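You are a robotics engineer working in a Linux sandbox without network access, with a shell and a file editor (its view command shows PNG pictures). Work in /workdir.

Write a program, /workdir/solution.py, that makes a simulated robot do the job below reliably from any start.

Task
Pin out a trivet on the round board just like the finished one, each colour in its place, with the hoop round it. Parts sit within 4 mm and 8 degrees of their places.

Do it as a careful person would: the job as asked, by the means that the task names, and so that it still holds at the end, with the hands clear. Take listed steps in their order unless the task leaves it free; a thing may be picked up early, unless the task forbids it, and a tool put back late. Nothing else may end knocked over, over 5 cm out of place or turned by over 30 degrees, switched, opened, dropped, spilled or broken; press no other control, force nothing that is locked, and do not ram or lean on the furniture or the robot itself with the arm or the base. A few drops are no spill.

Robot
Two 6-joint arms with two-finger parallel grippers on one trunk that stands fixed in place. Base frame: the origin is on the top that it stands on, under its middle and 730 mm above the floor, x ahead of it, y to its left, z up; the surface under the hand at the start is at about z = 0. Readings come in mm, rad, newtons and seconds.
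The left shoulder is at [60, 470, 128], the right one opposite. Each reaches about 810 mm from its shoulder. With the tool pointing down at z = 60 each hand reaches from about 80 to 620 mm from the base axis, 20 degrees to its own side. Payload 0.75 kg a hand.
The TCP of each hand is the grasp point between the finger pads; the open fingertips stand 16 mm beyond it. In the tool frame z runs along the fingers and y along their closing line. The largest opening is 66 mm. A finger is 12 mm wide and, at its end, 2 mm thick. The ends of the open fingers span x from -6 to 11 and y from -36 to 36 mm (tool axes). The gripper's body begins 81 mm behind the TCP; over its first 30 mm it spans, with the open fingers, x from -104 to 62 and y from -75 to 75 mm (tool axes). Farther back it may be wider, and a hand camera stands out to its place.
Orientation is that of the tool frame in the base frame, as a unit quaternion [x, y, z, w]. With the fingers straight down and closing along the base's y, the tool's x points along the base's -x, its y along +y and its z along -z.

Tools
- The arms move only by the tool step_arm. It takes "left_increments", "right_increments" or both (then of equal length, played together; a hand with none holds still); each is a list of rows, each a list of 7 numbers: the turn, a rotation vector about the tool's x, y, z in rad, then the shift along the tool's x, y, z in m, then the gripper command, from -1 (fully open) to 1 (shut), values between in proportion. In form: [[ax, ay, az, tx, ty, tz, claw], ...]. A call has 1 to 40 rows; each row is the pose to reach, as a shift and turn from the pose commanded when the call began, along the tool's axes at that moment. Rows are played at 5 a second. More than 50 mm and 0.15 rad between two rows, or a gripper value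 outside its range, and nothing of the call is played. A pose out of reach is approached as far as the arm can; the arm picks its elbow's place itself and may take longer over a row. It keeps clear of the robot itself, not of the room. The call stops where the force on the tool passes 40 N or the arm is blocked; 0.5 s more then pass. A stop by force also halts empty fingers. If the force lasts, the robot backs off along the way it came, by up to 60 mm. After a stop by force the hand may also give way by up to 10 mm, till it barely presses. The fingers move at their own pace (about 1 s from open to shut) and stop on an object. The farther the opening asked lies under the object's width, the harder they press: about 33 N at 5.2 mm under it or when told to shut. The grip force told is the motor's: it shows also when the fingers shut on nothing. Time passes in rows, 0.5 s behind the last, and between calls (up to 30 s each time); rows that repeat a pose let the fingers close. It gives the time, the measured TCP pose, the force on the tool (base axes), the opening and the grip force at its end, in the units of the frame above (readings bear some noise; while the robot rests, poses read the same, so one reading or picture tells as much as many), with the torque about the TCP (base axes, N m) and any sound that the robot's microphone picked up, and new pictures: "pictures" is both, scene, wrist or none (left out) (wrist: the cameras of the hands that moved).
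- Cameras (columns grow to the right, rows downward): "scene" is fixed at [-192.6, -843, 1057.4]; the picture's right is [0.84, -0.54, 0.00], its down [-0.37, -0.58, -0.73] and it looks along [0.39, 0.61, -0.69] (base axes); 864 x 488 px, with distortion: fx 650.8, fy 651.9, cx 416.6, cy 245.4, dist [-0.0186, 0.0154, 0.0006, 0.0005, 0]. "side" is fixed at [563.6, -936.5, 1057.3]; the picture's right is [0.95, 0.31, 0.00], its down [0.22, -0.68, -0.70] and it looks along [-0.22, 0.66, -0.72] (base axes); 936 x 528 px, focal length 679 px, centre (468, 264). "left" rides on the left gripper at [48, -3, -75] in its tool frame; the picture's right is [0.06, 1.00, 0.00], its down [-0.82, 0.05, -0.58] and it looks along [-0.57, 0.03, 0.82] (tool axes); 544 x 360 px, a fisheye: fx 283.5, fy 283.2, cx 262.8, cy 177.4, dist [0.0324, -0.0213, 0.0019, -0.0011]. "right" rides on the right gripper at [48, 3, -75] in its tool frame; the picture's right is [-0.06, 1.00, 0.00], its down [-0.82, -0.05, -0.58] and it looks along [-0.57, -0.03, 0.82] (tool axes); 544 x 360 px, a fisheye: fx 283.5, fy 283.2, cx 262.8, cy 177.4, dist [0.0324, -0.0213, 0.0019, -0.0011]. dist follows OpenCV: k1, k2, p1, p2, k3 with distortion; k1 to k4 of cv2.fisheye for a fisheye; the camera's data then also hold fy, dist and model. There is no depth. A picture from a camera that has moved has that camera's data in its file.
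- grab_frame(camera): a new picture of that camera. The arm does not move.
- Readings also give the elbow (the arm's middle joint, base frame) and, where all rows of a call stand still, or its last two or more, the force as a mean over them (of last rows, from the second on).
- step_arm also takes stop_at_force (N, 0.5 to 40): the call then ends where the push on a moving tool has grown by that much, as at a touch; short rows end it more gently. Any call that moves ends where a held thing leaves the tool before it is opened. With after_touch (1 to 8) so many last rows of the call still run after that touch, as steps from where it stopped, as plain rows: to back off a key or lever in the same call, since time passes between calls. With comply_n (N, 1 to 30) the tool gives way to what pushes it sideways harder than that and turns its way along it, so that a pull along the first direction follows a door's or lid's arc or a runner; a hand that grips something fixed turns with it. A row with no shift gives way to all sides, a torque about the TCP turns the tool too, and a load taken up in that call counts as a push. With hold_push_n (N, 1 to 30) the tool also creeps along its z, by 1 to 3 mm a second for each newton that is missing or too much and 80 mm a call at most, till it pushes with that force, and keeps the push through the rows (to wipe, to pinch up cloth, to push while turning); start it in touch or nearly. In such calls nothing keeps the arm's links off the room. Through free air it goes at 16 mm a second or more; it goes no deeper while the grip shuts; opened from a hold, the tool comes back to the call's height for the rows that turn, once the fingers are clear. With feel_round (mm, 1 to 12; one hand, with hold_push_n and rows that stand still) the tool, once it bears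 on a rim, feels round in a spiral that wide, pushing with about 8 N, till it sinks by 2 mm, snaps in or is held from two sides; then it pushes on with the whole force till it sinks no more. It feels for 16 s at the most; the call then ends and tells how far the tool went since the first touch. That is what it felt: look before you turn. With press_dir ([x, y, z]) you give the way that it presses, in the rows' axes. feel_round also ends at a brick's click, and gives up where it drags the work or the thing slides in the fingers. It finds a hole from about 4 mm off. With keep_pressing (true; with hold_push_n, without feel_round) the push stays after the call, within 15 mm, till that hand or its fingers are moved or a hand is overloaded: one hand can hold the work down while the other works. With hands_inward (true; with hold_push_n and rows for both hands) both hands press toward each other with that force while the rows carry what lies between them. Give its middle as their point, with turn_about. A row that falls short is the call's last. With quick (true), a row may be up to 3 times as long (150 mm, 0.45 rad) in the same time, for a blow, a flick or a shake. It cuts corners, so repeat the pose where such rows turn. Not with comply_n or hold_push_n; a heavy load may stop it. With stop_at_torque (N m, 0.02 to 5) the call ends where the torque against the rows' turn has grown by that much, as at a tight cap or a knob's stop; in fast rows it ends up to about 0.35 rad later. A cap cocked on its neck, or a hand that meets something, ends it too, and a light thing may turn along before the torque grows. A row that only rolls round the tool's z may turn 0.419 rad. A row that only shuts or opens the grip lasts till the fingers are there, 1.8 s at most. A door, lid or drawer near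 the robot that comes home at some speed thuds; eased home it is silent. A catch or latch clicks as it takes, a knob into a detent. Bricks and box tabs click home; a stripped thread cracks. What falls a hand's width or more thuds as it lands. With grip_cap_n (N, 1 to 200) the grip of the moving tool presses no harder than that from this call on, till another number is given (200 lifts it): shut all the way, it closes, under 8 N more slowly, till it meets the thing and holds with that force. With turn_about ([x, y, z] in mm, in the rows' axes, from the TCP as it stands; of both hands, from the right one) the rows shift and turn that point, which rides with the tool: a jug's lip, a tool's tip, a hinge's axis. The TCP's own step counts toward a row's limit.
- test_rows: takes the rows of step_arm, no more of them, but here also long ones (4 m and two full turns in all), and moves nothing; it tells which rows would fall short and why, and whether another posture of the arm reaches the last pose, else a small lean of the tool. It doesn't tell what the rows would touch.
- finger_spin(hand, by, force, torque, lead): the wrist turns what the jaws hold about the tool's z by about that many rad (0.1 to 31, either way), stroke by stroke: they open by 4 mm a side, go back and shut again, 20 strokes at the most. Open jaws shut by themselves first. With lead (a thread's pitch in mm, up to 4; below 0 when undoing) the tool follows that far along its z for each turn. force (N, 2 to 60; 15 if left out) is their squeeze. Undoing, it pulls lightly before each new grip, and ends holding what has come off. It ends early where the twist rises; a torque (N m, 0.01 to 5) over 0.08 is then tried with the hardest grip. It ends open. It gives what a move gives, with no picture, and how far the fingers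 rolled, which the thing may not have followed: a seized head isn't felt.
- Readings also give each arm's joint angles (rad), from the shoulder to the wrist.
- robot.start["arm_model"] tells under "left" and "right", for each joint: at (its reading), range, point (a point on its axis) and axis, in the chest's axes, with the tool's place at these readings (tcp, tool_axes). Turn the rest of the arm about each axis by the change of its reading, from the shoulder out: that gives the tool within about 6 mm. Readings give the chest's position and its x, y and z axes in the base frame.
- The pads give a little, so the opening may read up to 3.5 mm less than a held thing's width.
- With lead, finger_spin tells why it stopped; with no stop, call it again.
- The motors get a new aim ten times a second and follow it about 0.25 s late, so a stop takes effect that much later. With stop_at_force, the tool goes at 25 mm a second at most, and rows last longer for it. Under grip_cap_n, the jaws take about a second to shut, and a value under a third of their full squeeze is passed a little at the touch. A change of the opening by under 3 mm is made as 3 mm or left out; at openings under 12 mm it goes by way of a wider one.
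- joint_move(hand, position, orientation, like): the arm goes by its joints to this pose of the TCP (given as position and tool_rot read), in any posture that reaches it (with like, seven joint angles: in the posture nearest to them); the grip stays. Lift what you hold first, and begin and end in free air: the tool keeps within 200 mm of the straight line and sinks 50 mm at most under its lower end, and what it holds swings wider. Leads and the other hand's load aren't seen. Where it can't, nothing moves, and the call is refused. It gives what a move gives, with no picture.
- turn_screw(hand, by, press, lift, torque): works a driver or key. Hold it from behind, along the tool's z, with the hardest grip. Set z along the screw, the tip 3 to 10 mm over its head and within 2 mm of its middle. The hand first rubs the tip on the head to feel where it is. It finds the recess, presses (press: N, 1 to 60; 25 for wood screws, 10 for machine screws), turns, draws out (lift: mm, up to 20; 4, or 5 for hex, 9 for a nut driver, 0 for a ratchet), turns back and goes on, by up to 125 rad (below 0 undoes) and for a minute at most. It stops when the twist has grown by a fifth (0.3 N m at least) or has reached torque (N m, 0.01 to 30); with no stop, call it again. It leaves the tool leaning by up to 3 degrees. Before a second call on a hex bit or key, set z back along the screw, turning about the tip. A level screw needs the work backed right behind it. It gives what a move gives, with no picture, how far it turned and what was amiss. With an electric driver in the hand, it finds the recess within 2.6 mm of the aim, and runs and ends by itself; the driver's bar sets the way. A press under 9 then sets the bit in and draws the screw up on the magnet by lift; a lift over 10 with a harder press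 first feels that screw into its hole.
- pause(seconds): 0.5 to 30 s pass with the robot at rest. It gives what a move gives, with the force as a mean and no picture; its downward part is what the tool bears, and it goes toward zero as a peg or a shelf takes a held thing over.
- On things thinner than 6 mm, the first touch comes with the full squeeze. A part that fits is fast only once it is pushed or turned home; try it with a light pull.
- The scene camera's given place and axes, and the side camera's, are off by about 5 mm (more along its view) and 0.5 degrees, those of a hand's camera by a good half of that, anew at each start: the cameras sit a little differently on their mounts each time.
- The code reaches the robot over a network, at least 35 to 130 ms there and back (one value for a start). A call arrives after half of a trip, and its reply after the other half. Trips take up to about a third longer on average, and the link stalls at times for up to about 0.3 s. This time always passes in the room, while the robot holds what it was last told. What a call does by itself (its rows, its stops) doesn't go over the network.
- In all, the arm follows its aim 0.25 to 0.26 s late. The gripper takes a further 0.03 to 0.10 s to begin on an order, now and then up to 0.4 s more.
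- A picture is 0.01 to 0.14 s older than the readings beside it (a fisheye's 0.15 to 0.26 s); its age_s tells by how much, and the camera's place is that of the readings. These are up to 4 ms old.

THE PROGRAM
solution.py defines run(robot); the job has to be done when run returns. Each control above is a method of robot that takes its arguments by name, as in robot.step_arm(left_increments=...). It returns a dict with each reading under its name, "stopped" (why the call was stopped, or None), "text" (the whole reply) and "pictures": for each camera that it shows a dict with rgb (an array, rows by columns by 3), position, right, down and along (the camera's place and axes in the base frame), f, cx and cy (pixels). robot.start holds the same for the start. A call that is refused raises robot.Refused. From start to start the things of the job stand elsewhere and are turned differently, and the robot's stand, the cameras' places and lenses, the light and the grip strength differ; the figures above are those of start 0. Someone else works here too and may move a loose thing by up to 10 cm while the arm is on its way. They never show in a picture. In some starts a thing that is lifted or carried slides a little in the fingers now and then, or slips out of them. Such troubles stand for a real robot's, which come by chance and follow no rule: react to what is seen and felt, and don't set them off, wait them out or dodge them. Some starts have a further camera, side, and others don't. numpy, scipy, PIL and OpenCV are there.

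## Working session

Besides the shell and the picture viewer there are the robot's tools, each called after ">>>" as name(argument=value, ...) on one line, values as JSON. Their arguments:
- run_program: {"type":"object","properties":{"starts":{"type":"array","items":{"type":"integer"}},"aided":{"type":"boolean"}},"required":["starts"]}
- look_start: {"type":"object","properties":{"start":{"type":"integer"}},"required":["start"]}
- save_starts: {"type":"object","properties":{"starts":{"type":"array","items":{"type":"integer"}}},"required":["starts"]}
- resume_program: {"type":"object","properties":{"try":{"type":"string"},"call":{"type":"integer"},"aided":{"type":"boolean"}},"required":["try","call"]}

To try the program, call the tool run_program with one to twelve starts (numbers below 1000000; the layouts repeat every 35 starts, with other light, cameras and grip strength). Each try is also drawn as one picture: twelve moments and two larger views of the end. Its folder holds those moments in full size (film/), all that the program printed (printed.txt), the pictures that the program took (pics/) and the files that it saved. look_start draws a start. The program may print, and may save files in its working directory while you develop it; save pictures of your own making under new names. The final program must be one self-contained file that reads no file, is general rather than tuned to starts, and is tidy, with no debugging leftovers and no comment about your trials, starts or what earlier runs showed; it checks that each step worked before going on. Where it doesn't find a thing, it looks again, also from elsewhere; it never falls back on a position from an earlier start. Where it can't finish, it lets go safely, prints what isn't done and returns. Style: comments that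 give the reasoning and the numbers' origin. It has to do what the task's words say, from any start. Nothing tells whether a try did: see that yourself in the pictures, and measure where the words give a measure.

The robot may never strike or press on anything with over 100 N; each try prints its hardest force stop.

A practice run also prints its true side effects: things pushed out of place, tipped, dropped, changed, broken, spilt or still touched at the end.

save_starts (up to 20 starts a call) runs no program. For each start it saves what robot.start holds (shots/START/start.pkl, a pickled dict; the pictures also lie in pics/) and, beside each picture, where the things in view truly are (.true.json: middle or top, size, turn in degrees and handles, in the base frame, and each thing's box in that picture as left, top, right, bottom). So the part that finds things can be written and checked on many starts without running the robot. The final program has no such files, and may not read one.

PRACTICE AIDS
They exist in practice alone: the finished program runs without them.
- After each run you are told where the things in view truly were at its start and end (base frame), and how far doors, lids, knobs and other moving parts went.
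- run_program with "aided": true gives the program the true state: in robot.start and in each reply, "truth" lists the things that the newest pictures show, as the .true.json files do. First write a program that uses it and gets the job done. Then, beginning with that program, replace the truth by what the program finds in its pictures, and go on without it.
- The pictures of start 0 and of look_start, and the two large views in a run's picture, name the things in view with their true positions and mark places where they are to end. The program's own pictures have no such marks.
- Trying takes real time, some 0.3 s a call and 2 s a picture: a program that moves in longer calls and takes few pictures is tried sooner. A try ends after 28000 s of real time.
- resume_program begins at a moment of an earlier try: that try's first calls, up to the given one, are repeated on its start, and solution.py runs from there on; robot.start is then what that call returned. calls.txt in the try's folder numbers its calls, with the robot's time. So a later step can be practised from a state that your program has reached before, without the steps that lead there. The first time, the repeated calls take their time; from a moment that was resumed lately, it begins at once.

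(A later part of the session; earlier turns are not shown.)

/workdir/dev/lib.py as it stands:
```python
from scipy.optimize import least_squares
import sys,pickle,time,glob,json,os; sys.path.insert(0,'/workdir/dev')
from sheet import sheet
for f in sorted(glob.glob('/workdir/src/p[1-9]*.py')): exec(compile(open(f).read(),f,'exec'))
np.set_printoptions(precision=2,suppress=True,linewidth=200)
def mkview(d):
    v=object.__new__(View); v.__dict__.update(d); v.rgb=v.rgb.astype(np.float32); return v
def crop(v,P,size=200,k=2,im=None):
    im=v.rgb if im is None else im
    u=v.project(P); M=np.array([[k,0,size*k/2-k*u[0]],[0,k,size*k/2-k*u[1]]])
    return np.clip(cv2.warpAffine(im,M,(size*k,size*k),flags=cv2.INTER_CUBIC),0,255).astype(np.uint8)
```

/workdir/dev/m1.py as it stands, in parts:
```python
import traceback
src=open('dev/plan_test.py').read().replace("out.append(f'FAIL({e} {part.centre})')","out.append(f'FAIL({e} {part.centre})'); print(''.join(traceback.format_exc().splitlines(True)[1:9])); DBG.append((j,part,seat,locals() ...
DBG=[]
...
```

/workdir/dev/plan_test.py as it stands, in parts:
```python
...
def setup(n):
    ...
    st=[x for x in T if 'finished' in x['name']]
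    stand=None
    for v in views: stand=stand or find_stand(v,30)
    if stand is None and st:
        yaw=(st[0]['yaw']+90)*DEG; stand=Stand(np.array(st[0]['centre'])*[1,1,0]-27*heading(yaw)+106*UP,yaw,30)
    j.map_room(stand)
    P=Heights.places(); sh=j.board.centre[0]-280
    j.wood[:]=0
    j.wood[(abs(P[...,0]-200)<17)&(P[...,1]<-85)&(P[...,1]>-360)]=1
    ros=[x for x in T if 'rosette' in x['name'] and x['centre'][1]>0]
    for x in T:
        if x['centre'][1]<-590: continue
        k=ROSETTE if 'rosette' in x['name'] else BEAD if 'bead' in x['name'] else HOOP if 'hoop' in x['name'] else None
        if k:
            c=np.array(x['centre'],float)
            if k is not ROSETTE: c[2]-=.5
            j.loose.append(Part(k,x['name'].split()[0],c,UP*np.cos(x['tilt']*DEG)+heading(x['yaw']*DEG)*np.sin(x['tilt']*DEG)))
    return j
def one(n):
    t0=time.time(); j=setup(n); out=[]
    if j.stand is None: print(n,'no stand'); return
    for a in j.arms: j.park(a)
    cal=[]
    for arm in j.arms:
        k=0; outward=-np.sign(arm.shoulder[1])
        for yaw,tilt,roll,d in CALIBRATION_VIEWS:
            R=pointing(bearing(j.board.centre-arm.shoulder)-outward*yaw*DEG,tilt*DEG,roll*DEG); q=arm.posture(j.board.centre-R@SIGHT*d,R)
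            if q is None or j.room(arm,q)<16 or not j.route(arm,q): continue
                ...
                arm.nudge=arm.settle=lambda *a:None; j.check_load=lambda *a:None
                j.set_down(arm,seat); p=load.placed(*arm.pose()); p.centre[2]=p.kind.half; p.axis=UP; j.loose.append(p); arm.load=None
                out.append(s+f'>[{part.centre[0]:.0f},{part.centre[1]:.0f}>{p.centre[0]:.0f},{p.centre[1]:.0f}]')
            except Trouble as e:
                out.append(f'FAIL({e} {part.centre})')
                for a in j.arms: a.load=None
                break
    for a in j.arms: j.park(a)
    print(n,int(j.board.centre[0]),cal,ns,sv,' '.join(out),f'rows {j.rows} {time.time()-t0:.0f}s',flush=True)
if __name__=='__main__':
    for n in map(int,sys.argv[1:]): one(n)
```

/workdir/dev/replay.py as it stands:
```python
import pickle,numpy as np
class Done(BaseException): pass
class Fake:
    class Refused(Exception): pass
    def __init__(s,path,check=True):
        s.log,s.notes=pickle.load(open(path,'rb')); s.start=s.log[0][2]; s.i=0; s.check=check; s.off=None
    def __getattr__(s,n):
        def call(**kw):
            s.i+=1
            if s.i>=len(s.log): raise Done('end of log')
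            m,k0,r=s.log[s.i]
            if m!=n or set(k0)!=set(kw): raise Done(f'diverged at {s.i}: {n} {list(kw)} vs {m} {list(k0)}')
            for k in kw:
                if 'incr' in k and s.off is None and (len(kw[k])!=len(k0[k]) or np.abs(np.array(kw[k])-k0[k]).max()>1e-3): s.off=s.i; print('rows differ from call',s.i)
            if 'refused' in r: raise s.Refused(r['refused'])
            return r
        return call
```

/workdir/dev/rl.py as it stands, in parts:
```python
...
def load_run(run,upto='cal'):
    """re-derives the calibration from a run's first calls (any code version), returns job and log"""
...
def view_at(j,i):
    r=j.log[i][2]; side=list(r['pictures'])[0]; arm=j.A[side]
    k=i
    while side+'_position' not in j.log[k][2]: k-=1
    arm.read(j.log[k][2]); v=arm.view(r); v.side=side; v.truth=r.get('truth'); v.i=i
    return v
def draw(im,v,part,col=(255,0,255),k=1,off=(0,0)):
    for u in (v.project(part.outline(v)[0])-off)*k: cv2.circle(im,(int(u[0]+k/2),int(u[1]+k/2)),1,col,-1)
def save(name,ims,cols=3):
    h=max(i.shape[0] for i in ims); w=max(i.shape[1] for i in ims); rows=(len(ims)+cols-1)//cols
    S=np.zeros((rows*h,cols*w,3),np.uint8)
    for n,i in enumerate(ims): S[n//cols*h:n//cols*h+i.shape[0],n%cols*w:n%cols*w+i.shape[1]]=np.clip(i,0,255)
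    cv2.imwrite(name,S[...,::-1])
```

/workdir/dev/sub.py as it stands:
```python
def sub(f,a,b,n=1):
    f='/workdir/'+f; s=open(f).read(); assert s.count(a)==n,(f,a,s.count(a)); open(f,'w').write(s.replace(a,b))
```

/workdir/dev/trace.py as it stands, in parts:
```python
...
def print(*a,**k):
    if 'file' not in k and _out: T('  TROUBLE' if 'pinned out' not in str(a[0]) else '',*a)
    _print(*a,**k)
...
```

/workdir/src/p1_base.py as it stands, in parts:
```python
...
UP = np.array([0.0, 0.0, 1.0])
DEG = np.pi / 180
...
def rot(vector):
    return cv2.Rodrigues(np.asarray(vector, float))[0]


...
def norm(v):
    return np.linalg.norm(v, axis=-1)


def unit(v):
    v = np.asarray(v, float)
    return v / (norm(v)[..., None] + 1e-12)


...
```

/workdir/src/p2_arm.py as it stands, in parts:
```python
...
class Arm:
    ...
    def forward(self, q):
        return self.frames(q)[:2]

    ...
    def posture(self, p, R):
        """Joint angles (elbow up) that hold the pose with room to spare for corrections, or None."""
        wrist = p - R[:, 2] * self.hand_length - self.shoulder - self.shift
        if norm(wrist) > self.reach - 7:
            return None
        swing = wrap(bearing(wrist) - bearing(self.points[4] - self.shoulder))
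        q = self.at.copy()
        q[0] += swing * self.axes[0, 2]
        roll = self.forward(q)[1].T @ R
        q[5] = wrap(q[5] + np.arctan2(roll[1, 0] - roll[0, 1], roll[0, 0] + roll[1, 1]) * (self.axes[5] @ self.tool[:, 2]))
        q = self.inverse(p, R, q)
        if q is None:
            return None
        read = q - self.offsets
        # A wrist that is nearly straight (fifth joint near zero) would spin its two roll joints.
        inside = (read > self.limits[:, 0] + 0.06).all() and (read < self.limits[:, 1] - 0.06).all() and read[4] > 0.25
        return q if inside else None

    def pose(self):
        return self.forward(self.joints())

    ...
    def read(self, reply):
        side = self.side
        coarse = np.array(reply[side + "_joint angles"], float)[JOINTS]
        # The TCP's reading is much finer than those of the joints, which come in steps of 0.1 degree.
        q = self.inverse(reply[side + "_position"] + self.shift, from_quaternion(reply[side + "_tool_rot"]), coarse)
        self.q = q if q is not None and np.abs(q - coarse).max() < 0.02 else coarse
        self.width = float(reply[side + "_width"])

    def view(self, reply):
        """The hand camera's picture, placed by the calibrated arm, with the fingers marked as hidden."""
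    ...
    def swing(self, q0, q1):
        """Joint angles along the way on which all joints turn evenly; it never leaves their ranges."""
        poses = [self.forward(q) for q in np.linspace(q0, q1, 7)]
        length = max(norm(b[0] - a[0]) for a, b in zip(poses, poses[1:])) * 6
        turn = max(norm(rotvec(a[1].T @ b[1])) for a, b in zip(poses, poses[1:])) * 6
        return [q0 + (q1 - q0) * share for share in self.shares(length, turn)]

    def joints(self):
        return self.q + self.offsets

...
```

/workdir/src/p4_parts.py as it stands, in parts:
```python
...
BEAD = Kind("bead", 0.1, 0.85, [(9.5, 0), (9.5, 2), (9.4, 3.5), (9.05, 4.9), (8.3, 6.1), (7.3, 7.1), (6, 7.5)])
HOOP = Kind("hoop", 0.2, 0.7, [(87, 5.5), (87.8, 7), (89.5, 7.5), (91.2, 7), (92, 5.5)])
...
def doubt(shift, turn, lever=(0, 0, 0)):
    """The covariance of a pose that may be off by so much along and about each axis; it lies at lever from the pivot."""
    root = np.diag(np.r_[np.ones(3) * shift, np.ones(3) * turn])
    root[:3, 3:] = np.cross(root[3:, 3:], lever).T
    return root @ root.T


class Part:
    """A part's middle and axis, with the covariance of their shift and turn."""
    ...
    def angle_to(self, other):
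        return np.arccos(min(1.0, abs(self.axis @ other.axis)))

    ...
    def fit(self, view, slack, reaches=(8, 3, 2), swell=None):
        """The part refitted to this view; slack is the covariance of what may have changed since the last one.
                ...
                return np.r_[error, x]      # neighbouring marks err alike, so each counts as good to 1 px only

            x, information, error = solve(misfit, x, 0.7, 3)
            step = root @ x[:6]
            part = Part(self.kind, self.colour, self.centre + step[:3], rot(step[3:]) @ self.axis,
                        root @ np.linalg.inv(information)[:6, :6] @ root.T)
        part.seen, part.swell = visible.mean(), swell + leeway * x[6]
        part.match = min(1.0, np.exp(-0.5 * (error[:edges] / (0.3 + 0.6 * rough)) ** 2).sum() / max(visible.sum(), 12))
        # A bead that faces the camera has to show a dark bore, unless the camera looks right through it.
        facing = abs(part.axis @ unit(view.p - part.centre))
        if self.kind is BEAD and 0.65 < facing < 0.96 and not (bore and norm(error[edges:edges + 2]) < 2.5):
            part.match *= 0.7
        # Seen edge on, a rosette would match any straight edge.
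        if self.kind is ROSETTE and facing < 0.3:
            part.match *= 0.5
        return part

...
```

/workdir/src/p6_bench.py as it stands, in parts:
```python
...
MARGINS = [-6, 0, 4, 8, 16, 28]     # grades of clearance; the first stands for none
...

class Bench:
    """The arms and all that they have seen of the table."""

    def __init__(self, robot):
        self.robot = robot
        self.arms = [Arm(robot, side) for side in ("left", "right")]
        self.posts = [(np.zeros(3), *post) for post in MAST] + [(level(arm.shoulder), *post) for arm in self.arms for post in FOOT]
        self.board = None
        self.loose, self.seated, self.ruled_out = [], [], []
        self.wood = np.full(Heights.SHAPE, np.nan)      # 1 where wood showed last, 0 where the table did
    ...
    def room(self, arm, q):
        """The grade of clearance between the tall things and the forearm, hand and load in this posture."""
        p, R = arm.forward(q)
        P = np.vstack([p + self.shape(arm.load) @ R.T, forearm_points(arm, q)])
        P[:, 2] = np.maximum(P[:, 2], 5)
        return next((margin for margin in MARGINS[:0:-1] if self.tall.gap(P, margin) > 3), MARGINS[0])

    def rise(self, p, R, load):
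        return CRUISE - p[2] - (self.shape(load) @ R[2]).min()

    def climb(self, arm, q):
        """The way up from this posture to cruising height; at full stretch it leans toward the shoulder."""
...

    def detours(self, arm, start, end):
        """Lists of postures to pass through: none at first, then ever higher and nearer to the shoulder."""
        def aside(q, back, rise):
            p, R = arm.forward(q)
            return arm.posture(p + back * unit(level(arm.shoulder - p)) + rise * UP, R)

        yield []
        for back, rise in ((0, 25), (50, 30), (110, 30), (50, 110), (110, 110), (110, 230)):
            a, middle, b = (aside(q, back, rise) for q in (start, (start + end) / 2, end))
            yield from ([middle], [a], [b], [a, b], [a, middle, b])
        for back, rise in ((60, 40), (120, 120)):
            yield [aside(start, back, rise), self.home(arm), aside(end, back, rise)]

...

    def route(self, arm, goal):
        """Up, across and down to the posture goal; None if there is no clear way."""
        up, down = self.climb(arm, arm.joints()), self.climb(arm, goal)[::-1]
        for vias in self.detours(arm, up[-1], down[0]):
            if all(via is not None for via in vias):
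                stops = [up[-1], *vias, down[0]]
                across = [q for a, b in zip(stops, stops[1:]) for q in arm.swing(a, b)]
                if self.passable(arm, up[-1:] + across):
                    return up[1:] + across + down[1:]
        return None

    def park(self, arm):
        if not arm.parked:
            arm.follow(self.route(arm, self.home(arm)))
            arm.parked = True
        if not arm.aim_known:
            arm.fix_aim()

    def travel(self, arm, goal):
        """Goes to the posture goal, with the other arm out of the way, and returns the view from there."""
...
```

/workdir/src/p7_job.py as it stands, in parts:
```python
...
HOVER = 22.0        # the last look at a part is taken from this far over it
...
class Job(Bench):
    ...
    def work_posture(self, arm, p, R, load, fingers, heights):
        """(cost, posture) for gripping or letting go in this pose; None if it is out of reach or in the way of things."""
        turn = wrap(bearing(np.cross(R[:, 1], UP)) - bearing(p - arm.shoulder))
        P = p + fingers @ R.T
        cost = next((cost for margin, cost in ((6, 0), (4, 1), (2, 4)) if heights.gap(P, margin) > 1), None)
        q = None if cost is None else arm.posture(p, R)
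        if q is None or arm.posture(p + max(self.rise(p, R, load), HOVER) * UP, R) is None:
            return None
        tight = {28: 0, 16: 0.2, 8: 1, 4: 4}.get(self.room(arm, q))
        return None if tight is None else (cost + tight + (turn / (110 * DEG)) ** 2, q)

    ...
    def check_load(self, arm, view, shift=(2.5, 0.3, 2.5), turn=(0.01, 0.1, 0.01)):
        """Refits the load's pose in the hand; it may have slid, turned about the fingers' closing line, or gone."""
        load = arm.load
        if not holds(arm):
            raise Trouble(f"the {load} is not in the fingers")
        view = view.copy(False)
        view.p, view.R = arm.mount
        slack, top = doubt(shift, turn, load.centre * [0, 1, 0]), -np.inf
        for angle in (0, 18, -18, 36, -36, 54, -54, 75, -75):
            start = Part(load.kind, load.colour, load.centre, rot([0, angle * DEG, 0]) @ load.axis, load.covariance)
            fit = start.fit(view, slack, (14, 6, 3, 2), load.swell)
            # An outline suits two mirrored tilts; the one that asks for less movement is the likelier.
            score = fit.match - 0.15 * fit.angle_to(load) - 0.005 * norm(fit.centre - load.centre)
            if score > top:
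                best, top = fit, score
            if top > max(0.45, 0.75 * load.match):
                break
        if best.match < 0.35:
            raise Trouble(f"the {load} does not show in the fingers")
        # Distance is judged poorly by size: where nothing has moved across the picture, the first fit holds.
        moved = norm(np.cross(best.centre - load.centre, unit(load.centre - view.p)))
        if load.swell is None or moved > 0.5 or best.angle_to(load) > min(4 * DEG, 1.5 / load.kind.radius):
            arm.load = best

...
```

```bash
cd /workdir && grep -h -E "(shows|NOSHOW) striped hoop" runs/012_start*/trace.txt | cut -c1-150; grep -h -E "load \[ *[-0-9.]+ +-?8[0-9]" runs/012_start{0,17,23}/trace.txt | cut -c1-170; cat > dev/m4.py <<'E'
exec(open('dev/rl.py').read())
j=load_run('012_start4')
ims=[]
for i,c,l in ((322,[4.7,88.9,12.3],(.2,-.1)),(328,[4.7,88.9,12.3],(.2,-.1))):
    v=view_at(j,i); arm=j.A[v.side]; v.p,v.R=arm.mount
    load=Part(HOOP,'striped',c,[np.sin(l[0]*DEG),-np.sin(l[1]*DEG),1],doubt(.2,.003))
    im=cv2.resize(v.rgb,None,fx=2,fy=2,interpolation=cv2.INTER_CUBIC)
    f=load.fit(v,doubt(.3,.003),(3,2),-.4); print(i,f.centre,f.axis,f.match,f.seen); draw(im,v,f,(255,0,255),2)
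    f=load.fit(v,doubt((2.5,.3,2.5),(.01,.1,.01),load.centre*[0,1,0]),(14,6,3,2),-.4); print(i,f.centre,f.axis,f.match,f.seen); draw(im,v,f,(0,255,0),2)
    ims.append(im)
save('pics/m4.png',ims,1)
E
python dev/m4.py
```

```text
 332    828    shows striped hoop [-0.7 -0.7  1.1] t0 m0.51 s0.83 striped [true striped [279.0, 39.0, 26.0] t0]
 333    830    shows striped hoop [-0.7 -0.7  2.1] t1 m0.52 s0.81 striped [true striped [279.0, 39.0, 26.0] t0]
 338    890    shows striped hoop [-0.8 -0.5  0.9] t1 m0.52 s0.86 striped [true striped [329.0, 39.0, 26.0] t0]
 339    892    shows striped hoop [-0.8 -0.6  1.9] t1 m0.52 s0.84 striped [true striped [329.0, 39.0, 26.0] t0]
 392   1169    shows striped hoop [-0.3 -0.7  1.5] t1 m0.54 s0.83 striped [true striped [280.0, 39.0, 26.0] t0]
 393   1170    shows striped hoop [-0.4 -0.7  1.5] t1 m0.56 s0.81 striped [true striped [280.0, 39.0, 26.0] t0]
 370    902    NOSHOW striped hoop [-1.1 -0.3  1.4] t2 m0.50 s0.85 striped [true striped [279.0, 40.0, 26.0] t0]
 374    921    shows striped hoop [-0.5 -0.9  1.6] t1 m0.54 s0.81 striped [true striped [279.0, 40.0, 26.0] t0]
 316    802    load [ 5.5 89.  15.3] [-0.3  0.4] m0.69 sw-0.1 w4.4 new at [ 479.3 -255.3    5.7] t1 [true striped [479.0, -250.0, 8.0] t0]
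 318    811    load [ 5.4 88.9 14.8] [0.9 0.3] m0.61 sw-0.7 w4.4 new at [281.   36.3  56.2] t1 [true striped [278.0, 41.0, 56.0] t1]
 320    812    load [ 6.3 89.1 13.9] [1.5 0.5] m0.68 sw-0.7 w4.4 new at [280.1  35.   48.6] t2 [true striped [277.0, 39.0, 46.0] t1]
 329    821    load [ 5.8 89.1 15.1] [0.7 0.7] m0.53 sw-0.5 w4.4 new at [282.4  34.2  26.4] t1 [true striped [279.0, 39.0, 27.0] t1]
 325    865    load [ 3.3 88.9 12.9] [-1.1 -0.3] m0.67 sw0.2 w4.7 new at [ 547.4 -363.5    5.5] t1 [true striped [546.0, -362.0, 8.0] t0]
 328    877    load [ 3.1 88.8 13.4] [-2.1 -0. ] m0.72 sw-0.2 w4.7 new at [331.4  38.6  54.6] t1 [true striped [328.0, 40.0, 57.0] t2]
 330    878    load [ 3.4 88.7 11.9] [-0.3 -0.5] m0.67 sw-0.2 w4.7 new at [331.8  39.4  52.9] t1 [true striped [329.0, 41.0, 54.0] t1]
 335    883    load [ 3.4 88.7 11.9] [-0.3 -0.5] m0.67 sw-0.2 w4.7 same at [332.1  38.3  28.4] t1 [true striped [329.0, 39.0, 29.0] t2]
 380   1148    load [ 3.4 89.1 13.3] [5.9 0.1] m0.74 sw-0.1 w4.8 new at [ 492.9 -247.6    6.5] t1 [true striped [485.0, -252.0, 8.0] t0]
 382   1156    load [ 4.1 89.1 14.1] [ 6.5 -0.1] m0.62 sw-0.2 w4.8 new at [284.6  42.6  57. ] t1 [true striped [279.0, 40.0, 58.0] t0]
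 384   1157    load [ 4.1 89.1 14.1] [ 6.5 -0.1] m0.62 sw-0.2 w4.8 same at [284.7  43.1  50.5] t1 [true striped [279.0, 40.0, 51.0] t0]
 389   1162    load [ 3.9 89.  14.9] [ 6.7 -0.3] m0.63 sw-0.3 w4.8 new at [285.8  42.5  27.6] t1 [true striped [280.0, 39.0, 28.0] t1]
322 [ 4.69 88.91 12.28] [0. 0. 1.] 0.6166389544835776 0.19583333333333333
322 [ 4.75 88.92 12.45] [-0.  0.  1.] 0.6322097676198333 0.19583333333333333
328 [ 4.84 89.06 12.43] [0.01 0.   1.  ] 0.5063734161843655 0.19583333333333333
328 [ 3.03 88.83 18.75] [-0.11 -0.    0.99] 0.4484721346289656 0.22083333333333333
```

View /workdir/pics/m4.png

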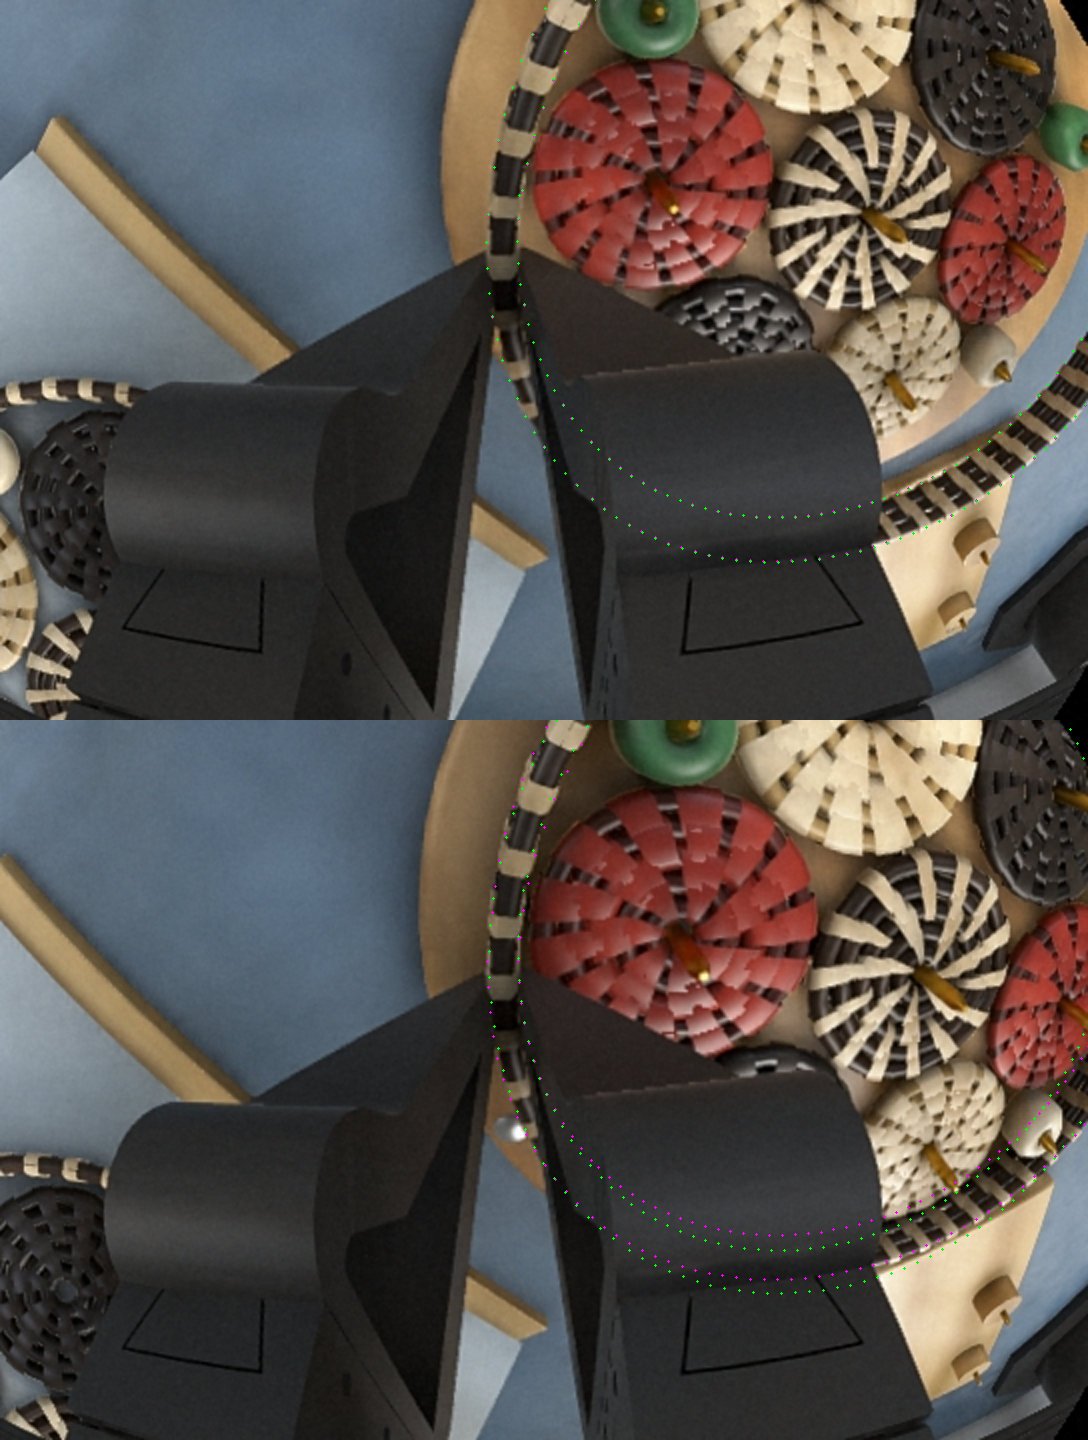

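```bash
cd /workdir && cp -r src bak/src_c5 && python - <<'E'
exec(open('dev/sub.py').read())
sub('src/p4_parts.py','''        # A bead that faces the camera has to show a dark bore, unless the camera looks right through it.
        facing = abs(part.axis @ unit(view.p - part.centre))
        if self.kind is BEAD and 0.65 < facing < 0.96 and not (bore and norm(error[edges:edges + 2]) < 2.5):
            part.match *= 0.7
''','''        # A bead's outline suits several tilts and only its dark bore tells which. That has to show if the bead
        # faces the camera, unless the camera looks right through it.
        facing = abs(part.axis @ unit(view.p - part.centre))
        if self.kind is BEAD and not (bore and norm(error[edges:edges + 2]) < 2.5):
            part.match *= 0.7 if 0.55 < facing < 0.96 else 0.86
''')
sub('src/p7_job.py','''        for angle in (0, 18, -18, 36, -36, 54, -54, 75, -75):
            start = Part(load.kind, load.colour, load.centre, rot([0, angle * DEG, 0]) @ load.axis, load.covariance)
            fit = start.fit(view, slack, (14, 6, 3, 2), load.swell)
            # An outline suits two mirrored tilts; the one that asks for less movement is the likelier.
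            score = fit.match - 0.15 * fit.angle_to(load) - 0.005 * norm(fit.centre - load.centre)
            if score > top:
                best, top = fit, score
            if top > max(0.45, 0.75 * load.match):
                break
''','''        # A wide search can catch on other edges, so it has to do better than one that stays close to the last fit.
        best = load.fit(view, doubt(0.3, 0.003), (3, 2), load.swell)
        top = best.match if load.swell is not None else -np.inf
        for angle in (0, 18, -18, 36, -36, 54, -54, 75, -75):
            start = Part(load.kind, load.colour, load.centre, rot([0, angle * DEG, 0]) @ load.axis, load.covariance)
            fit = start.fit(view, slack, (14, 6, 3, 2), load.swell)
            # An outline suits two mirrored tilts; the one that asks for less movement is the likelier.
            score = fit.match - 0.15 * fit.angle_to(load) - 0.005 * norm(fit.centre - load.centre)
            if score > top:
                best, top = fit, score
            if top > max(0.8 if load.kind is BEAD else 0.45, 0.75 * load.match):
                break
''')
sub('src/p7_job.py',"        slack, top = doubt(shift, turn, load.centre * [0, 1, 0]), -np.inf\n","        slack = doubt(shift, turn, load.centre * [0, 1, 0])\n")
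sub('dev/plan_test.py',"j.wood[(abs(P[...,0]-200)<17)","j.wood[(abs(P[...,0]-200-sh)<17)")
E
cat > dev/m5.py <<'E'
import traceback
src=open('dev/plan_test.py').read().replace("if __name__=='__main__':","if 0:")
exec(src)
_r=Bench.route
def route(s,arm,goal):
    r=_r(s,arm,goal)
    fn=sys._getframe(1).f_code.co_name
    if r is None and fn in('travel','park'):
        up,down=s.climb(arm,arm.joints()),s.climb(arm,goal)[::-1]
        print(fn,arm.side,'from',arm.pose()[0],arm.joints(),'room',s.room(arm,up[0]),s.room(arm,up[-1]),'to',arm.forward(goal)[0],goal,s.room(arm,down[0]),s.room(arm,goal),'load',arm.load)
        for vias in list(s.detours(arm,up[-1],down[0]))[::6]:
            if any(v is None for v in vias): print('  none'); continue
            stops=[up[-1],*vias,down[0]]; path=[up[-1]]+[q for a,b in zip(stops,stops[1:]) for q in arm.swing(a,b)]
            print('  ',[s.room(arm,q) for q in path],'rise',max(s.rise(*arm.forward(q),arm.load) for q in path).round())
    return r
Bench.route=route
for n in map(int,sys.argv[1:]): one(n)
E
python dev/m5.py 8 9 13 25 29 31 18 33 2>&1 | cut -c1-250
```

```text
travel right from [ 205.   -375.61   84.74] [ 0.91 -0.38  2.5  -0.31  1.24  2.29] room 16 16 to [ 223.14 -415.31   40.82] [ 0.32 -0.52  2.73 -0.    0.78 -0.1 ] 16 16 load None
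   [16, 16, 16, 16, 16, 16, 16, 16, 16, 16, 16, 16, 16, 28, 28, 16, 16, 16, 16, 16, 16, 8, 8, 16] rise 1.0
   [16, 16, 16, 8, 8, 4, -6, -6, -6, -6, -6, -6, -6, -6, -6, -6, -6, -6, -6, 0, 4, 8, 8, 8, 16] rise 0.0
   [16, 16, 4, -6, -6, -6, -6, -6, -6, -6, -6, -6, -6, -6, -6, -6, -6, -6, -6, -6, -6, -6, -6, -6, -6, -6, 0, 4, 4, 8, 8, 8, 16] rise 0.0
   [16, 16, 16, 16, 16, 16, 16, 16, 8, 8, 8, 8, 8, 8, 8, 8, 8, 8, 8, 8, 16, 16, 16, 16, 16, 16, 16, 28, 4, 8, 8, 8, 16] rise 0.0
   [16, 16, 16, 4, -6, -6, -6, -6, -6, -6, -6, -6, -6, -6, -6, -6, -6, -6, -6, -6, -6, -6, -6, -6, -6, -6, -6, -6, -6, -6, -6, -6, -6, -6, -6, -6, 8, -6, -6, -6, 8, 8, 16] rise 0.0
  none
8 280 [7, 6] 42 15 l6 l6 l6 l6 l6 l6 l6 l-6/-128 l-0 r12 r-0 r-0 FAIL(no route [ 222.  -416.     7.5]) r-0 rows 2072 8s
travel right from [   9.98 -306.3    32.84] [ 1.95 -0.52  2.77 -0.1   0.71  0.76] room 16 -6 to [192.68 106.33  68.8 ] [ 1.34  0.85  0.77  0.    1.39 -0.  ] 28 28 load cream bead
   [-6, -6, -6, -6, 4, 16, 28, 28, 28, 28, 16, 0, -6, -6, -6, -6, -6, -6, -6, -6, 4, 16, 28, 28, 28, 28, 28, 28, 28] rise 0.0
   [-6, -6, -6, 4, 16, 28, 28, 28, 28, 28, 16, 8, 8, 8, 8, 8, 8, -6, -6, -6, -6, -6, 0, 16, 28, 28, 28, 28, 28, 28] rise 0.0
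   [-6, -6, -6, -6, -6, -6, -6, -6, -6, -6, -6, -6, -6, -6, -6, -6, -6, -6, -6, -6, -6, -6, -6, -6, 8, 28, 28, 28, 28, 16, 0, -6, -6, -6, -6, -6, -6, -6, -6, -6, -6, 16, 28, 28, 28, 28, 28, 28, 28, 28, 28] rise 0.0
   [-6, -6, -6, -6, 4, 16, 28, 28, 28, 28, 16, 8, 0, 4, 4, -6, -6, -6, -6, -6, 8, 16, 28, 28, 28, 28, 28, 28, 28, 28, 28, 28, 28, 28] rise 0.0
   [-6, -6, -6, -6, -6, -6, -6, -6, -6, -6, -6, -6, -6, -6, -6, -6, -6, -6, -6, -6, -6, -6, -6, -6, 4, 16, 28, 28, 28, 28, 16, 16, 16, 16, 4, 0, 8, 16, 28, 28, 28, 28, 28, 28, 28, 28, 28, 28, 28, 28, 28, 28] rise 0.0
   [-6, -6, -6, -6, -6, -6, -6, -6, -6, -6, -6, -6, -6, -6, -6, -6, -6, -6, -6, -6, -6, -6, -6, -6, -6, 16, 28, 28, 28, 28, 28, 28, 28, 28, 28, 28, 28, 28, 16, 8, 8, 16, 28, 28, 28, 28, 28, 28, 28, 28, 28, 28, 28, 28, 28, 28, 28, 28, 28, 28] rise 0.0
park right from [   9.98 -306.3    32.84] [ 1.95 -0.52  2.77 -0.1   0.71  0.76] room 16 -6 to [ 260.2 -470.   220. ] [ 0.   -0.53  2.09  0.    1.58 -0.  ] 28 28 load None
   [-6, -6, -6, -6, -6, -6, -6, -6, -6, -6, 0, 4, 8, 16, 28, 28, 28, 28, 28, 28, 28, 28] rise 0.0
   [-6, -6, -6, -6, -6, -6, -6, -6, -6, -6, -6, -6, -6, -6, -6, 0, 16, 28, 28, 28, 28, 28, 28] rise 0.0
   [-6, -6, -6, -6, -6, -6, -6, -6, -6, -6, -6, -6, -6, -6, -6, -6, -6, -6, -6, -6, -6, -6, -6, 0, 16, 28, 28, 28, 28, 28, 28] rise 0.0
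   [-6, -6, -6, -6, -6, -6, -6, -6, -6, -6, -6, -6, -6, 0, 8, 16, 28, 28, 28, 28, 28, 28, 28, 28, 28, 28, 28, 28, 28, 28, 28, 28] rise 0.0
   [-6, -6, -6, -6, -6, -6, -6, -6, -6, -6, -6, -6, -6, -6, -6, -6, -6, -6, -6, -6, -6, -6, -6, -6, 16, 28, 28, 28, 28, 28, 28, 28, 28, 28, 28, 28, 28, 28] rise 0.0
  none
9 230 [7, 8] 45 14 l6 l6 l6 l6 l6 l6 l6 l-0 l6 FAIL(no route [   9.  -307.     7.5]) FAIL(no route [112.   38.    7.5]) r-0 r-0 r-0 rows 1990 9s
travel right from [ 156.43 -337.68   84.31] [ 1.17 -0.32  2.45 -0.19  1.31  2.64] room 16 16 to [ 168.69 -379.17   40.43] [ 0.68 -0.51  2.72  0.01  0.96  0.04] 4 4 load None
   [16, 16, 28, 28, 28, 16, 16, 16, 16, 16, 16, 8, 8, 8, 4, 4, 8, 8, 16, 16, 8, 8, 4, 4, 0, 4, 4, 4] rise 1.0
   [16, 16, 28, 16, 8, 4, -6, -6, -6, -6, -6, -6, -6, -6, -6, -6, -6, -6, -6, -6, -6, -6, -6, -6, -6, -6, 0, 0, 4] rise 0.0
   [16, 16, 8, 4, -6, -6, -6, -6, -6, -6, -6, -6, -6, -6, -6, -6, -6, -6, -6, -6, -6, -6, -6, -6, -6, -6, -6, -6, -6, -6, -6, -6, -6, -6, 0, 4, 4] rise 0.0
   [16, 16, 28, 28, 28, 16, 16, 16, 8, 8, 8, 4, 0, -6, -6, -6, -6, -6, -6, -6, -6, -6, -6, -6, -6, -6, -6, -6, -6, -6, -6, -6, -6, -6, 0, 4, 4] rise 0.0
   [16, 16, 28, 16, 8, -6, -6, -6, -6, -6, -6, -6, -6, -6, -6, -6, -6, -6, -6, -6, -6, -6, -6, -6, -6, -6, -6, -6, -6, -6, -6, -6, -6, -6, -6, -6, -6, -6, -6, -6, -6, -6, -6, -6, -6, 0, 4] rise 0.0
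  none
13 280 [7, 6] 36 15 l6 l6 l6 l6 l6 l6 l6 r12 l-0 l-0 r-0 FAIL(no route [ 166.  -381.     7.5]) r-0 r-0 rows 2063 7s
travel right from [ -19.4  -213.8    32.83] [ 1.87 -0.14  2.46  0.    0.67 -0.02] room 28 28 to [192.68 106.33  68.8 ] [ 1.34  0.85  0.77  0.    1.39 -0.  ] 28 28 load cream bead
   [28, 28, 28, 28, 28, 16, 0, -6, -6, -6, -6, -6, -6, -6, -6, -6, -6, 8, 28, 28, 28, 28, 28, 28, 28] rise 0.0
   [28, 28, 28, 28, 16, 8, -6, -6, -6, -6, -6, -6, -6, -6, -6, -6, -6, -6, -6, 8, 28, 28, 28, 28, 28, 28] rise 0.0
   [28, 28, 28, 28, 8, -6, -6, -6, -6, -6, -6, -6, -6, 16, 28, 28, 28, 28, 8, -6, -6, -6, -6, -6, -6, -6, -6, 0, 16, 28, 28, 28, 28, 28, 28, 28] rise 0.0
   [28, 28, 28, 28, 28, 16, 0, -6, -6, -6, -6, -6, -6, -6, -6, -6, 0, 16, 28, 28, 28, 28, 28, 28, 28, 28, 28, 28, 28, 28] rise 0.0
   [28, 28, 28, 28, 16, 4, -6, -6, -6, -6, -6, -6, -6, -6, -6, 8, 28, 28, 28, 28, 16, 8, 8, 16, 16, 8, 16, 16, 28, 28, 28, 28, 28, 28, 28, 28, 28, 28, 28, 28, 28] rise 0.0
   [28, 28, 28, 28, 28, 28, 28, 28, 28, 16, 4, -6, -6, -6, -6, -6, -6, -6, -6, -6, 16, 28, 28, 28, 28, 28, 8, -6, -6, -6, -6, 8, 8, 4, 8, 16, 28, 28, 28, 28, 28, 28, 28, 28, 28, 28, 28, 28, 28, 28, 28, 28, 28] rise 0.0
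25 230 [7, 8] 39 14 l6 l6 l6 l6 l6 l6 l6 r-0 l-12 FAIL(no route [ -19.  -215.     7.5]) r-6 r-0 r-24 r-0 rows 2149 12s
travel left from [122.7  -20.44  94.13] [ 1.41  0.49  1.31  0.08  1.3  -1.15] room 16 16 to [104.45 -35.54  39.77] [1.44 0.73 1.1  0.12 1.46 0.57] 16 8 load None
   [16, 16, 28, 28, 16, 16, 8, 8, 8, 0, 0, 0, 0, -6, -6, -6, 0, 8, 8, 16, 16, 16, 16, 16] rise 0.0
   [16, 16, 16, 16, 16, 16, 8, 8, 4, 4, 0, 0, 0, 0, 4, 4, 4, 0, 4, 8, 16, 8, 16, 16, 16] rise 0.0
   [16, 16, 0, -6, -6, -6, 0, 4, 4, 0, 0, -6, -6, 0, 8, 16, 16, 4, 0, 4, 4, 4, 0, 4, 8, 4, 8, 16, 16, 16, 16] rise 0.0
   [16, 16, 16, 28, 16, 16, 16, 8, 8, 4, 8, 8, 8, 4, 4, 0, 0, 0, 0, 4, 4, 4, 4, 4, 8, 16, 16, 16, 16, 16, 16] rise 0.0
   [16, 16, 8, -6, -6, -6, -6, -6, 0, 4, 4, 4, 4, 0, -6, -6, 0, 8, 16, 16, 28, 28, 16, 16, 8, 8, 8, 8, 8, 8, 8, 8, 8, 4, 0, 0, 4, 8, 16, 16, 16, 16] rise 0.0
   [16, 16, 16, 16, 8, 4, -6, -6, -6, -6, -6, -6, 0, 4, 4, 4, 4, 0, -6, -6, 0, 4, 8, 16, 28, 28, 28, 28, 16, 16, 16, 8, 8, 8, 8, 8, 8, 8, 8, 4, 4, 0, 0, 0, 8, 8, 16, 16, 16, 16, 16, 16, 16] rise 0.0
29 280 [7, 6] 32 15 l6 l6 l6 l6 l6 l6 l6 r12 l12/-106 l-0 FAIL(no route [101.  -32.    7.5]) l-0 r-12 r-0 rows 2190 9s
travel right from [   0.55 -205.81   32.83] [ 1.78 -0.13  2.45  0.02  0.67 -0.11] room 28 28 to [192.68 106.33  68.8 ] [ 1.34  0.85  0.77 -0.    1.39 -0.  ] 28 28 load cream bead
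   [28, 28, 28, 28, 28, 8, -6, -6, -6, -6, -6, -6, -6, -6, -6, -6, 8, 28, 28, 28, 28, 28, 28, 28] rise 0.0
   [28, 28, 28, 28, 16, 0, -6, -6, -6, -6, -6, -6, -6, -6, -6, -6, -6, 8, 28, 28, 28, 28, 28, 28] rise 0.0
   [28, 28, 28, 28, 8, -6, -6, -6, -6, -6, -6, -6, 0, 16, 28, 28, 28, 28, 8, -6, -6, -6, -6, -6, -6, -6, -6, 8, 28, 28, 28, 28, 28, 28, 28, 28] rise 0.0
   [28, 28, 28, 28, 28, 16, 0, -6, -6, -6, -6, -6, -6, -6, -6, -6, 8, 16, 28, 28, 28, 28, 28, 28, 28, 28, 28, 28, 28, 28] rise 0.0
   [28, 28, 28, 28, 28, 8, -6, -6, -6, -6, -6, -6, -6, -6, -6, 16, 28, 28, 28, 28, 16, 16, 28, 28, 16, 16, 28, 28, 28, 28, 28, 28, 28, 28, 28, 28, 28, 28, 28, 28] rise 0.0
   [28, 28, 28, 28, 28, 28, 28, 28, 28, 16, 8, 0, -6, -6, -6, -6, -6, -6, -6, 0, 16, 28, 28, 28, 28, 28, 8, 4, 0, 0, 8, 16, 16, 8, 8, 16, 28, 28, 28, 28, 28, 28, 28, 28, 28, 28, 28, 28, 28, 28, 28, 28, 28] rise 0.0
31 230 [7, 8] 45 14 l6 l6 l6 l6 l6 l6 l6 l-0 l-0 FAIL(no route [   1.  -207.     7.5]) l-0 r-0 r-0 r-0 rows 1986 8s
18 330 [8, 6] 31 15 l6 l6 l12 l6 l6 l6 l6 r12 l18 r12 l-0 r-0 r-0 r-0 rows 2023 7s
33 330 [8, 6] 27 15 l6 l6 l6 l6 l6 l6 l6 l6 r24 r12 r-0 r-0 r-0 r-0 rows 1995 8s
```

```bash
cd /workdir && python - <<'E'
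exec(open('dev/sub.py').read())
s=open('src/p6_bench.py').read()
a=s.index("    def detours(self, arm, start, end):"); b=s.index("    def park(self, arm):")
s=s[:a]+'''    def route(self, arm, goal):
        """Up, across and down to the posture goal; None if there is no clear way."""
        up, down = self.climb(arm, arm.joints()), self.climb(arm, goal)[::-1]
        ends = [(arm.forward(q)[0], self.room(arm, q)) for q in (up[-1], down[0])]

        def passable(q):
            """High enough, hand down, and with the margin; toward its ends a way need be no clearer than they."""
            p, R = arm.forward(q)
            wanted = min(margin, *(room + 0.12 * norm(p - at) for at, room in ends))
            return (-300 < self.rise(p, R, arm.load) < 9 and R[2, 2] < -0.55 and arm.allows(q, 0) and
                    self.room(arm, q) >= max(m for m in MARGINS if m <= wanted))

        for margin in (16, 8):
            stops = find_way(up[-1], down[0], lambda a, b: all(map(passable, arm.swing(a, b)[::-1])))
            if stops:
                return up[1:] + [q for a, b in zip(stops, stops[1:]) for q in arm.swing(a, b)] + down[1:]
        return None

'''+s[b:]
s=s.replace('''class Bench:
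''','''def find_way(start, end, clear):
    """Postures from start to end with a clear swing from each to the next; None if none are found.

    Unless the direct swing is clear, trees of random swings grow from both ends till they meet.
    """
    if clear(start, end):
        return [start, end]
    trees, dice = ([[start]], [[end]]), np.random.default_rng(0)
    for k in range(500):
        own, other = trees[k % 2], trees[1 - k % 2]
        branch = own[dice.integers(len(own))]
        q = branch[-1] + dice.normal(size=6) * [0.35, 0.3, 0.35, 0.1, 0.25, 0.7] * dice.uniform(0.2, 1)
        if clear(branch[-1], q):
            own.append(branch + [q])
            for rest in (other[0], min(other, key=lambda rest: norm(rest[-1] - q))):
                if clear(q, rest[-1]):
                    stops = (own[-1] + rest[::-1])[::-1 if k % 2 else 1]
                    for k in range(len(stops) - 2, 0, -1):
                        if clear(stops[k - 1], stops[k + 1]):
                            del stops[k]
                    return stops
    return None


class Bench:
''')
open('src/p6_bench.py','w').write(s)
sub('src/p2_arm.py','''        if q is None:
            return None
        read = q - self.offsets
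        # A wrist that is nearly straight (fifth joint near zero) would spin its two roll joints.
        inside = (read > self.limits[:, 0] + 0.06).all() and (read < self.limits[:, 1] - 0.06).all() and read[4] > 0.25
        return q if inside else None
''','''        return q if q is not None and self.allows(q, 0.06) else None

    def allows(self, q, spare):
        """Whether the joints are in range; a nearly straight wrist (fifth joint) would spin its two roll joints."""
        read = q - self.offsets
        return (read > self.limits[:, 0] + spare).all() and (read < self.limits[:, 1] - spare).all() and read[4] > 0.19 + spare
''')
sub('src/p7_job.py','''        if q is None or arm.posture(p + max(self.rise(p, R, load), HOVER) * UP, R) is None:
            return None
        tight = {28: 0, 16: 0.2, 8: 1, 4: 4}.get(self.room(arm, q))
''','''        raised = None if q is None else arm.posture(p + max(self.rise(p, R, load), HOVER) * UP, R)
        if raised is None:
            return None
        tight = {28: 0, 16: 0.2, 8: 1, 4: 4}.get(min(self.room(arm, q), self.room(arm, raised)))
''')
s=open('dev/plan_test.py').read()
s=s.replace("def one(n):\n    t0=time.time();","""_fw=find_way; STAT=[]
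def find_way(a,b,c):
    t=time.time(); r=_fw(a,b,c)
    if r is None or len(r)>2: STAT.append(f"{len(r)-2 if r else 'X'}:{time.time()-t:.1f}")
    return r
def one(n):
    STAT.clear(); t0=time.time();""").replace("{time.time()-t0:.0f}s',flush","{time.time()-t0:.0f}s',' '.join(STAT),flush")
open('dev/plan_test.py','w').write(s)
E
(python dev/plan_test.py 8 9 13 0 1 2 > /tmp/p1.txt 2>&1 &) ; python dev/plan_test.py 25 29 31 30 33 18; sleep 5; cat /tmp/p1.txt
```

```text
25 230 [7, 8] 39 14 l6 l6 l6 l6 l6 l-0 l6 r-0 l-12 r6 r-6 r-6 r-24 r-0 rows 2256 11s 1:0.0 1:0.0 1:0.0 1:0.0 1:0.1 1:0.2 1:0.2 1:0.2 1:0.1 1:0.1 1:0.0 1:0.4 1:0.0 1:0.0 1:0.0 1:0.0
29 280 [7, 6] 32 15 l6 l6 l6 l6 l6 l6 l6 r12 l12/-106 l-0 l-12 l-0 r-0 r-0 rows 2105 8s 1:0.0 1:0.0 1:0.0 1:0.1
31 230 [7, 8] 45 14 l6 l6 l6 l6 l6 l-0 l6 l-0 l-0 r6 l-0 r-0 r-0 r-0 rows 2045 8s 1:0.0 1:0.0 1:0.2 1:0.0 1:0.0 1:0.0 1:0.1
30 280 [7, 6] 46 14 l6 l6 l6 l6 l6 l6 l6 r-12 r18 r12 r-0 r-12 r-0 r-0! rows 2073 13s 1:0.0 1:0.0 1:0.0 1:0.0 1:0.0 1:0.0 1:0.0 1:0.0 1:0.0 1:0.0 1:0.1
33 330 [8, 6] 27 15 l6 l6 l6 l6 l6 l6 l6 l6 r24 r12 r-0 r-0 r-0 r-0 rows 2011 9s 1:0.1
18 330 [8, 6] 31 15 l6 l6 l12 l6 l6 l6 l6 r12 l18 r12 l-0 r-0 r-0 r-0 rows 2029 8s 1:0.0
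8 280 [7, 6] 42 15 l6 l6 l6 l6 l6 l6 l6 l-6/-128 l-0 r12 r-0 r-0 r-0 r-0 rows 2205 8s 1:0.2 1:0.2 1:0.1 1:0.0
9 230 [7, 8] 45 14 l6 l6 l6 l6 l6 l-0 l6 l-0 l6 r6 r-0 r-0 r-0 r-0 rows 2115 8s 1:0.0 1:0.0 1:0.4 1:0.1 1:0.0
13 280 [7, 6] 36 15 l6 l6 l6 l6 l6 l6 l6 r12 l-0 l-0 r-0 r-12 r-0 r-0 rows 2121 8s 1:0.0 1:0.0
0 280 [7, 6] 37 15 l6 l6 l6 l6 l6 l6 l6 l-0 r18 FAIL(no route [ 14.  -81.    7.5]) r-0 r-0 r-0 r-0 rows 2089 26s 3:1.0 3:1.0 1:0.1 1:0.1 2:0.3 2:0.3 1:0.1 X:6.7 X:6.9 1:0.0
1 280 [7, 6] 39 15 l6 l6 l6 l6 l6 l6 l6 l-0 l12 r12 r-6 r-0 r-12 r-0 rows 2349 9s 1:0.1
```

```bash
cd /workdir && cat > dev/m5.py <<'E'
src=open('dev/plan_test.py').read().replace("if __name__=='__main__':","if 0:")
exec(src)
_r=Bench.route
def route(s,arm,goal):
    r=_r(s,arm,goal)
    fn=sys._getframe(1).f_code.co_name
    if r is None:
        up,down=s.climb(arm,arm.joints()),s.climb(arm,goal)[::-1]
        print(fn,arm.side,'from',arm.pose()[0],arm.joints(),'room',s.room(arm,up[0]),s.room(arm,up[-1]),'to',arm.forward(goal)[0],goal,s.room(arm,down[0]),s.room(arm,goal),'load',arm.load)
        path=[up[-1]]+arm.swing(up[-1],down[0])
        print('  ',[s.room(arm,q) for q in path],'rise',max(s.rise(*arm.forward(q),arm.load) for q in path).round())
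    return r
Bench.route=route
for n in map(int,sys.argv[1:]): one(n)
E
python dev/m5.py 0 2>&1 | cut -c1-250; grep -A8 -E "inspect \[ *[0-9]{1,2}\.[0-9] +-[0-9]{2}\." runs/012_start0/trace.txt | cut -c1-170 | head -12
```

```text
travel right from [ 11.84 -88.14  30.12] [ 1.81  0.11  2.23 -0.51  0.45 -2.17] room 4 8 to [247.9  100.28  66.28] [1.12 0.91 0.72 0.42 1.41 1.72] 28 28 load cream bead
   [8, 8, 8, 8, 8, 4, 0, -6, -6, -6, -6, -6, -6, -6, -6, -6, -6, -6, -6, -6, -6, -6, -6, -6, -6, -6, -6, -6, -6, -6, -6, -6, -6, -6, -6, 0, 4, 8, 16, 28, 28, 28, 28, 28, 28, 28, 28, 28, 28, 28, 28, 28, 28, 28, 28, 28, 28, 28, 28, 28, 28, 28, 28, 28, 
0 280 [7, 6] 37 15 l6 l6 l6 l6 l6 l6 l6 l-0 r18 FAIL(no route [ 14.  -81.    7.5]) r-0 r-0 r-0 r-0 rows 2089 26s 3:1.0 3:1.0 1:0.1 1:0.1 2:0.3 2:0.3 1:0.1 X:6.6 X:6.9 1:0.0
```

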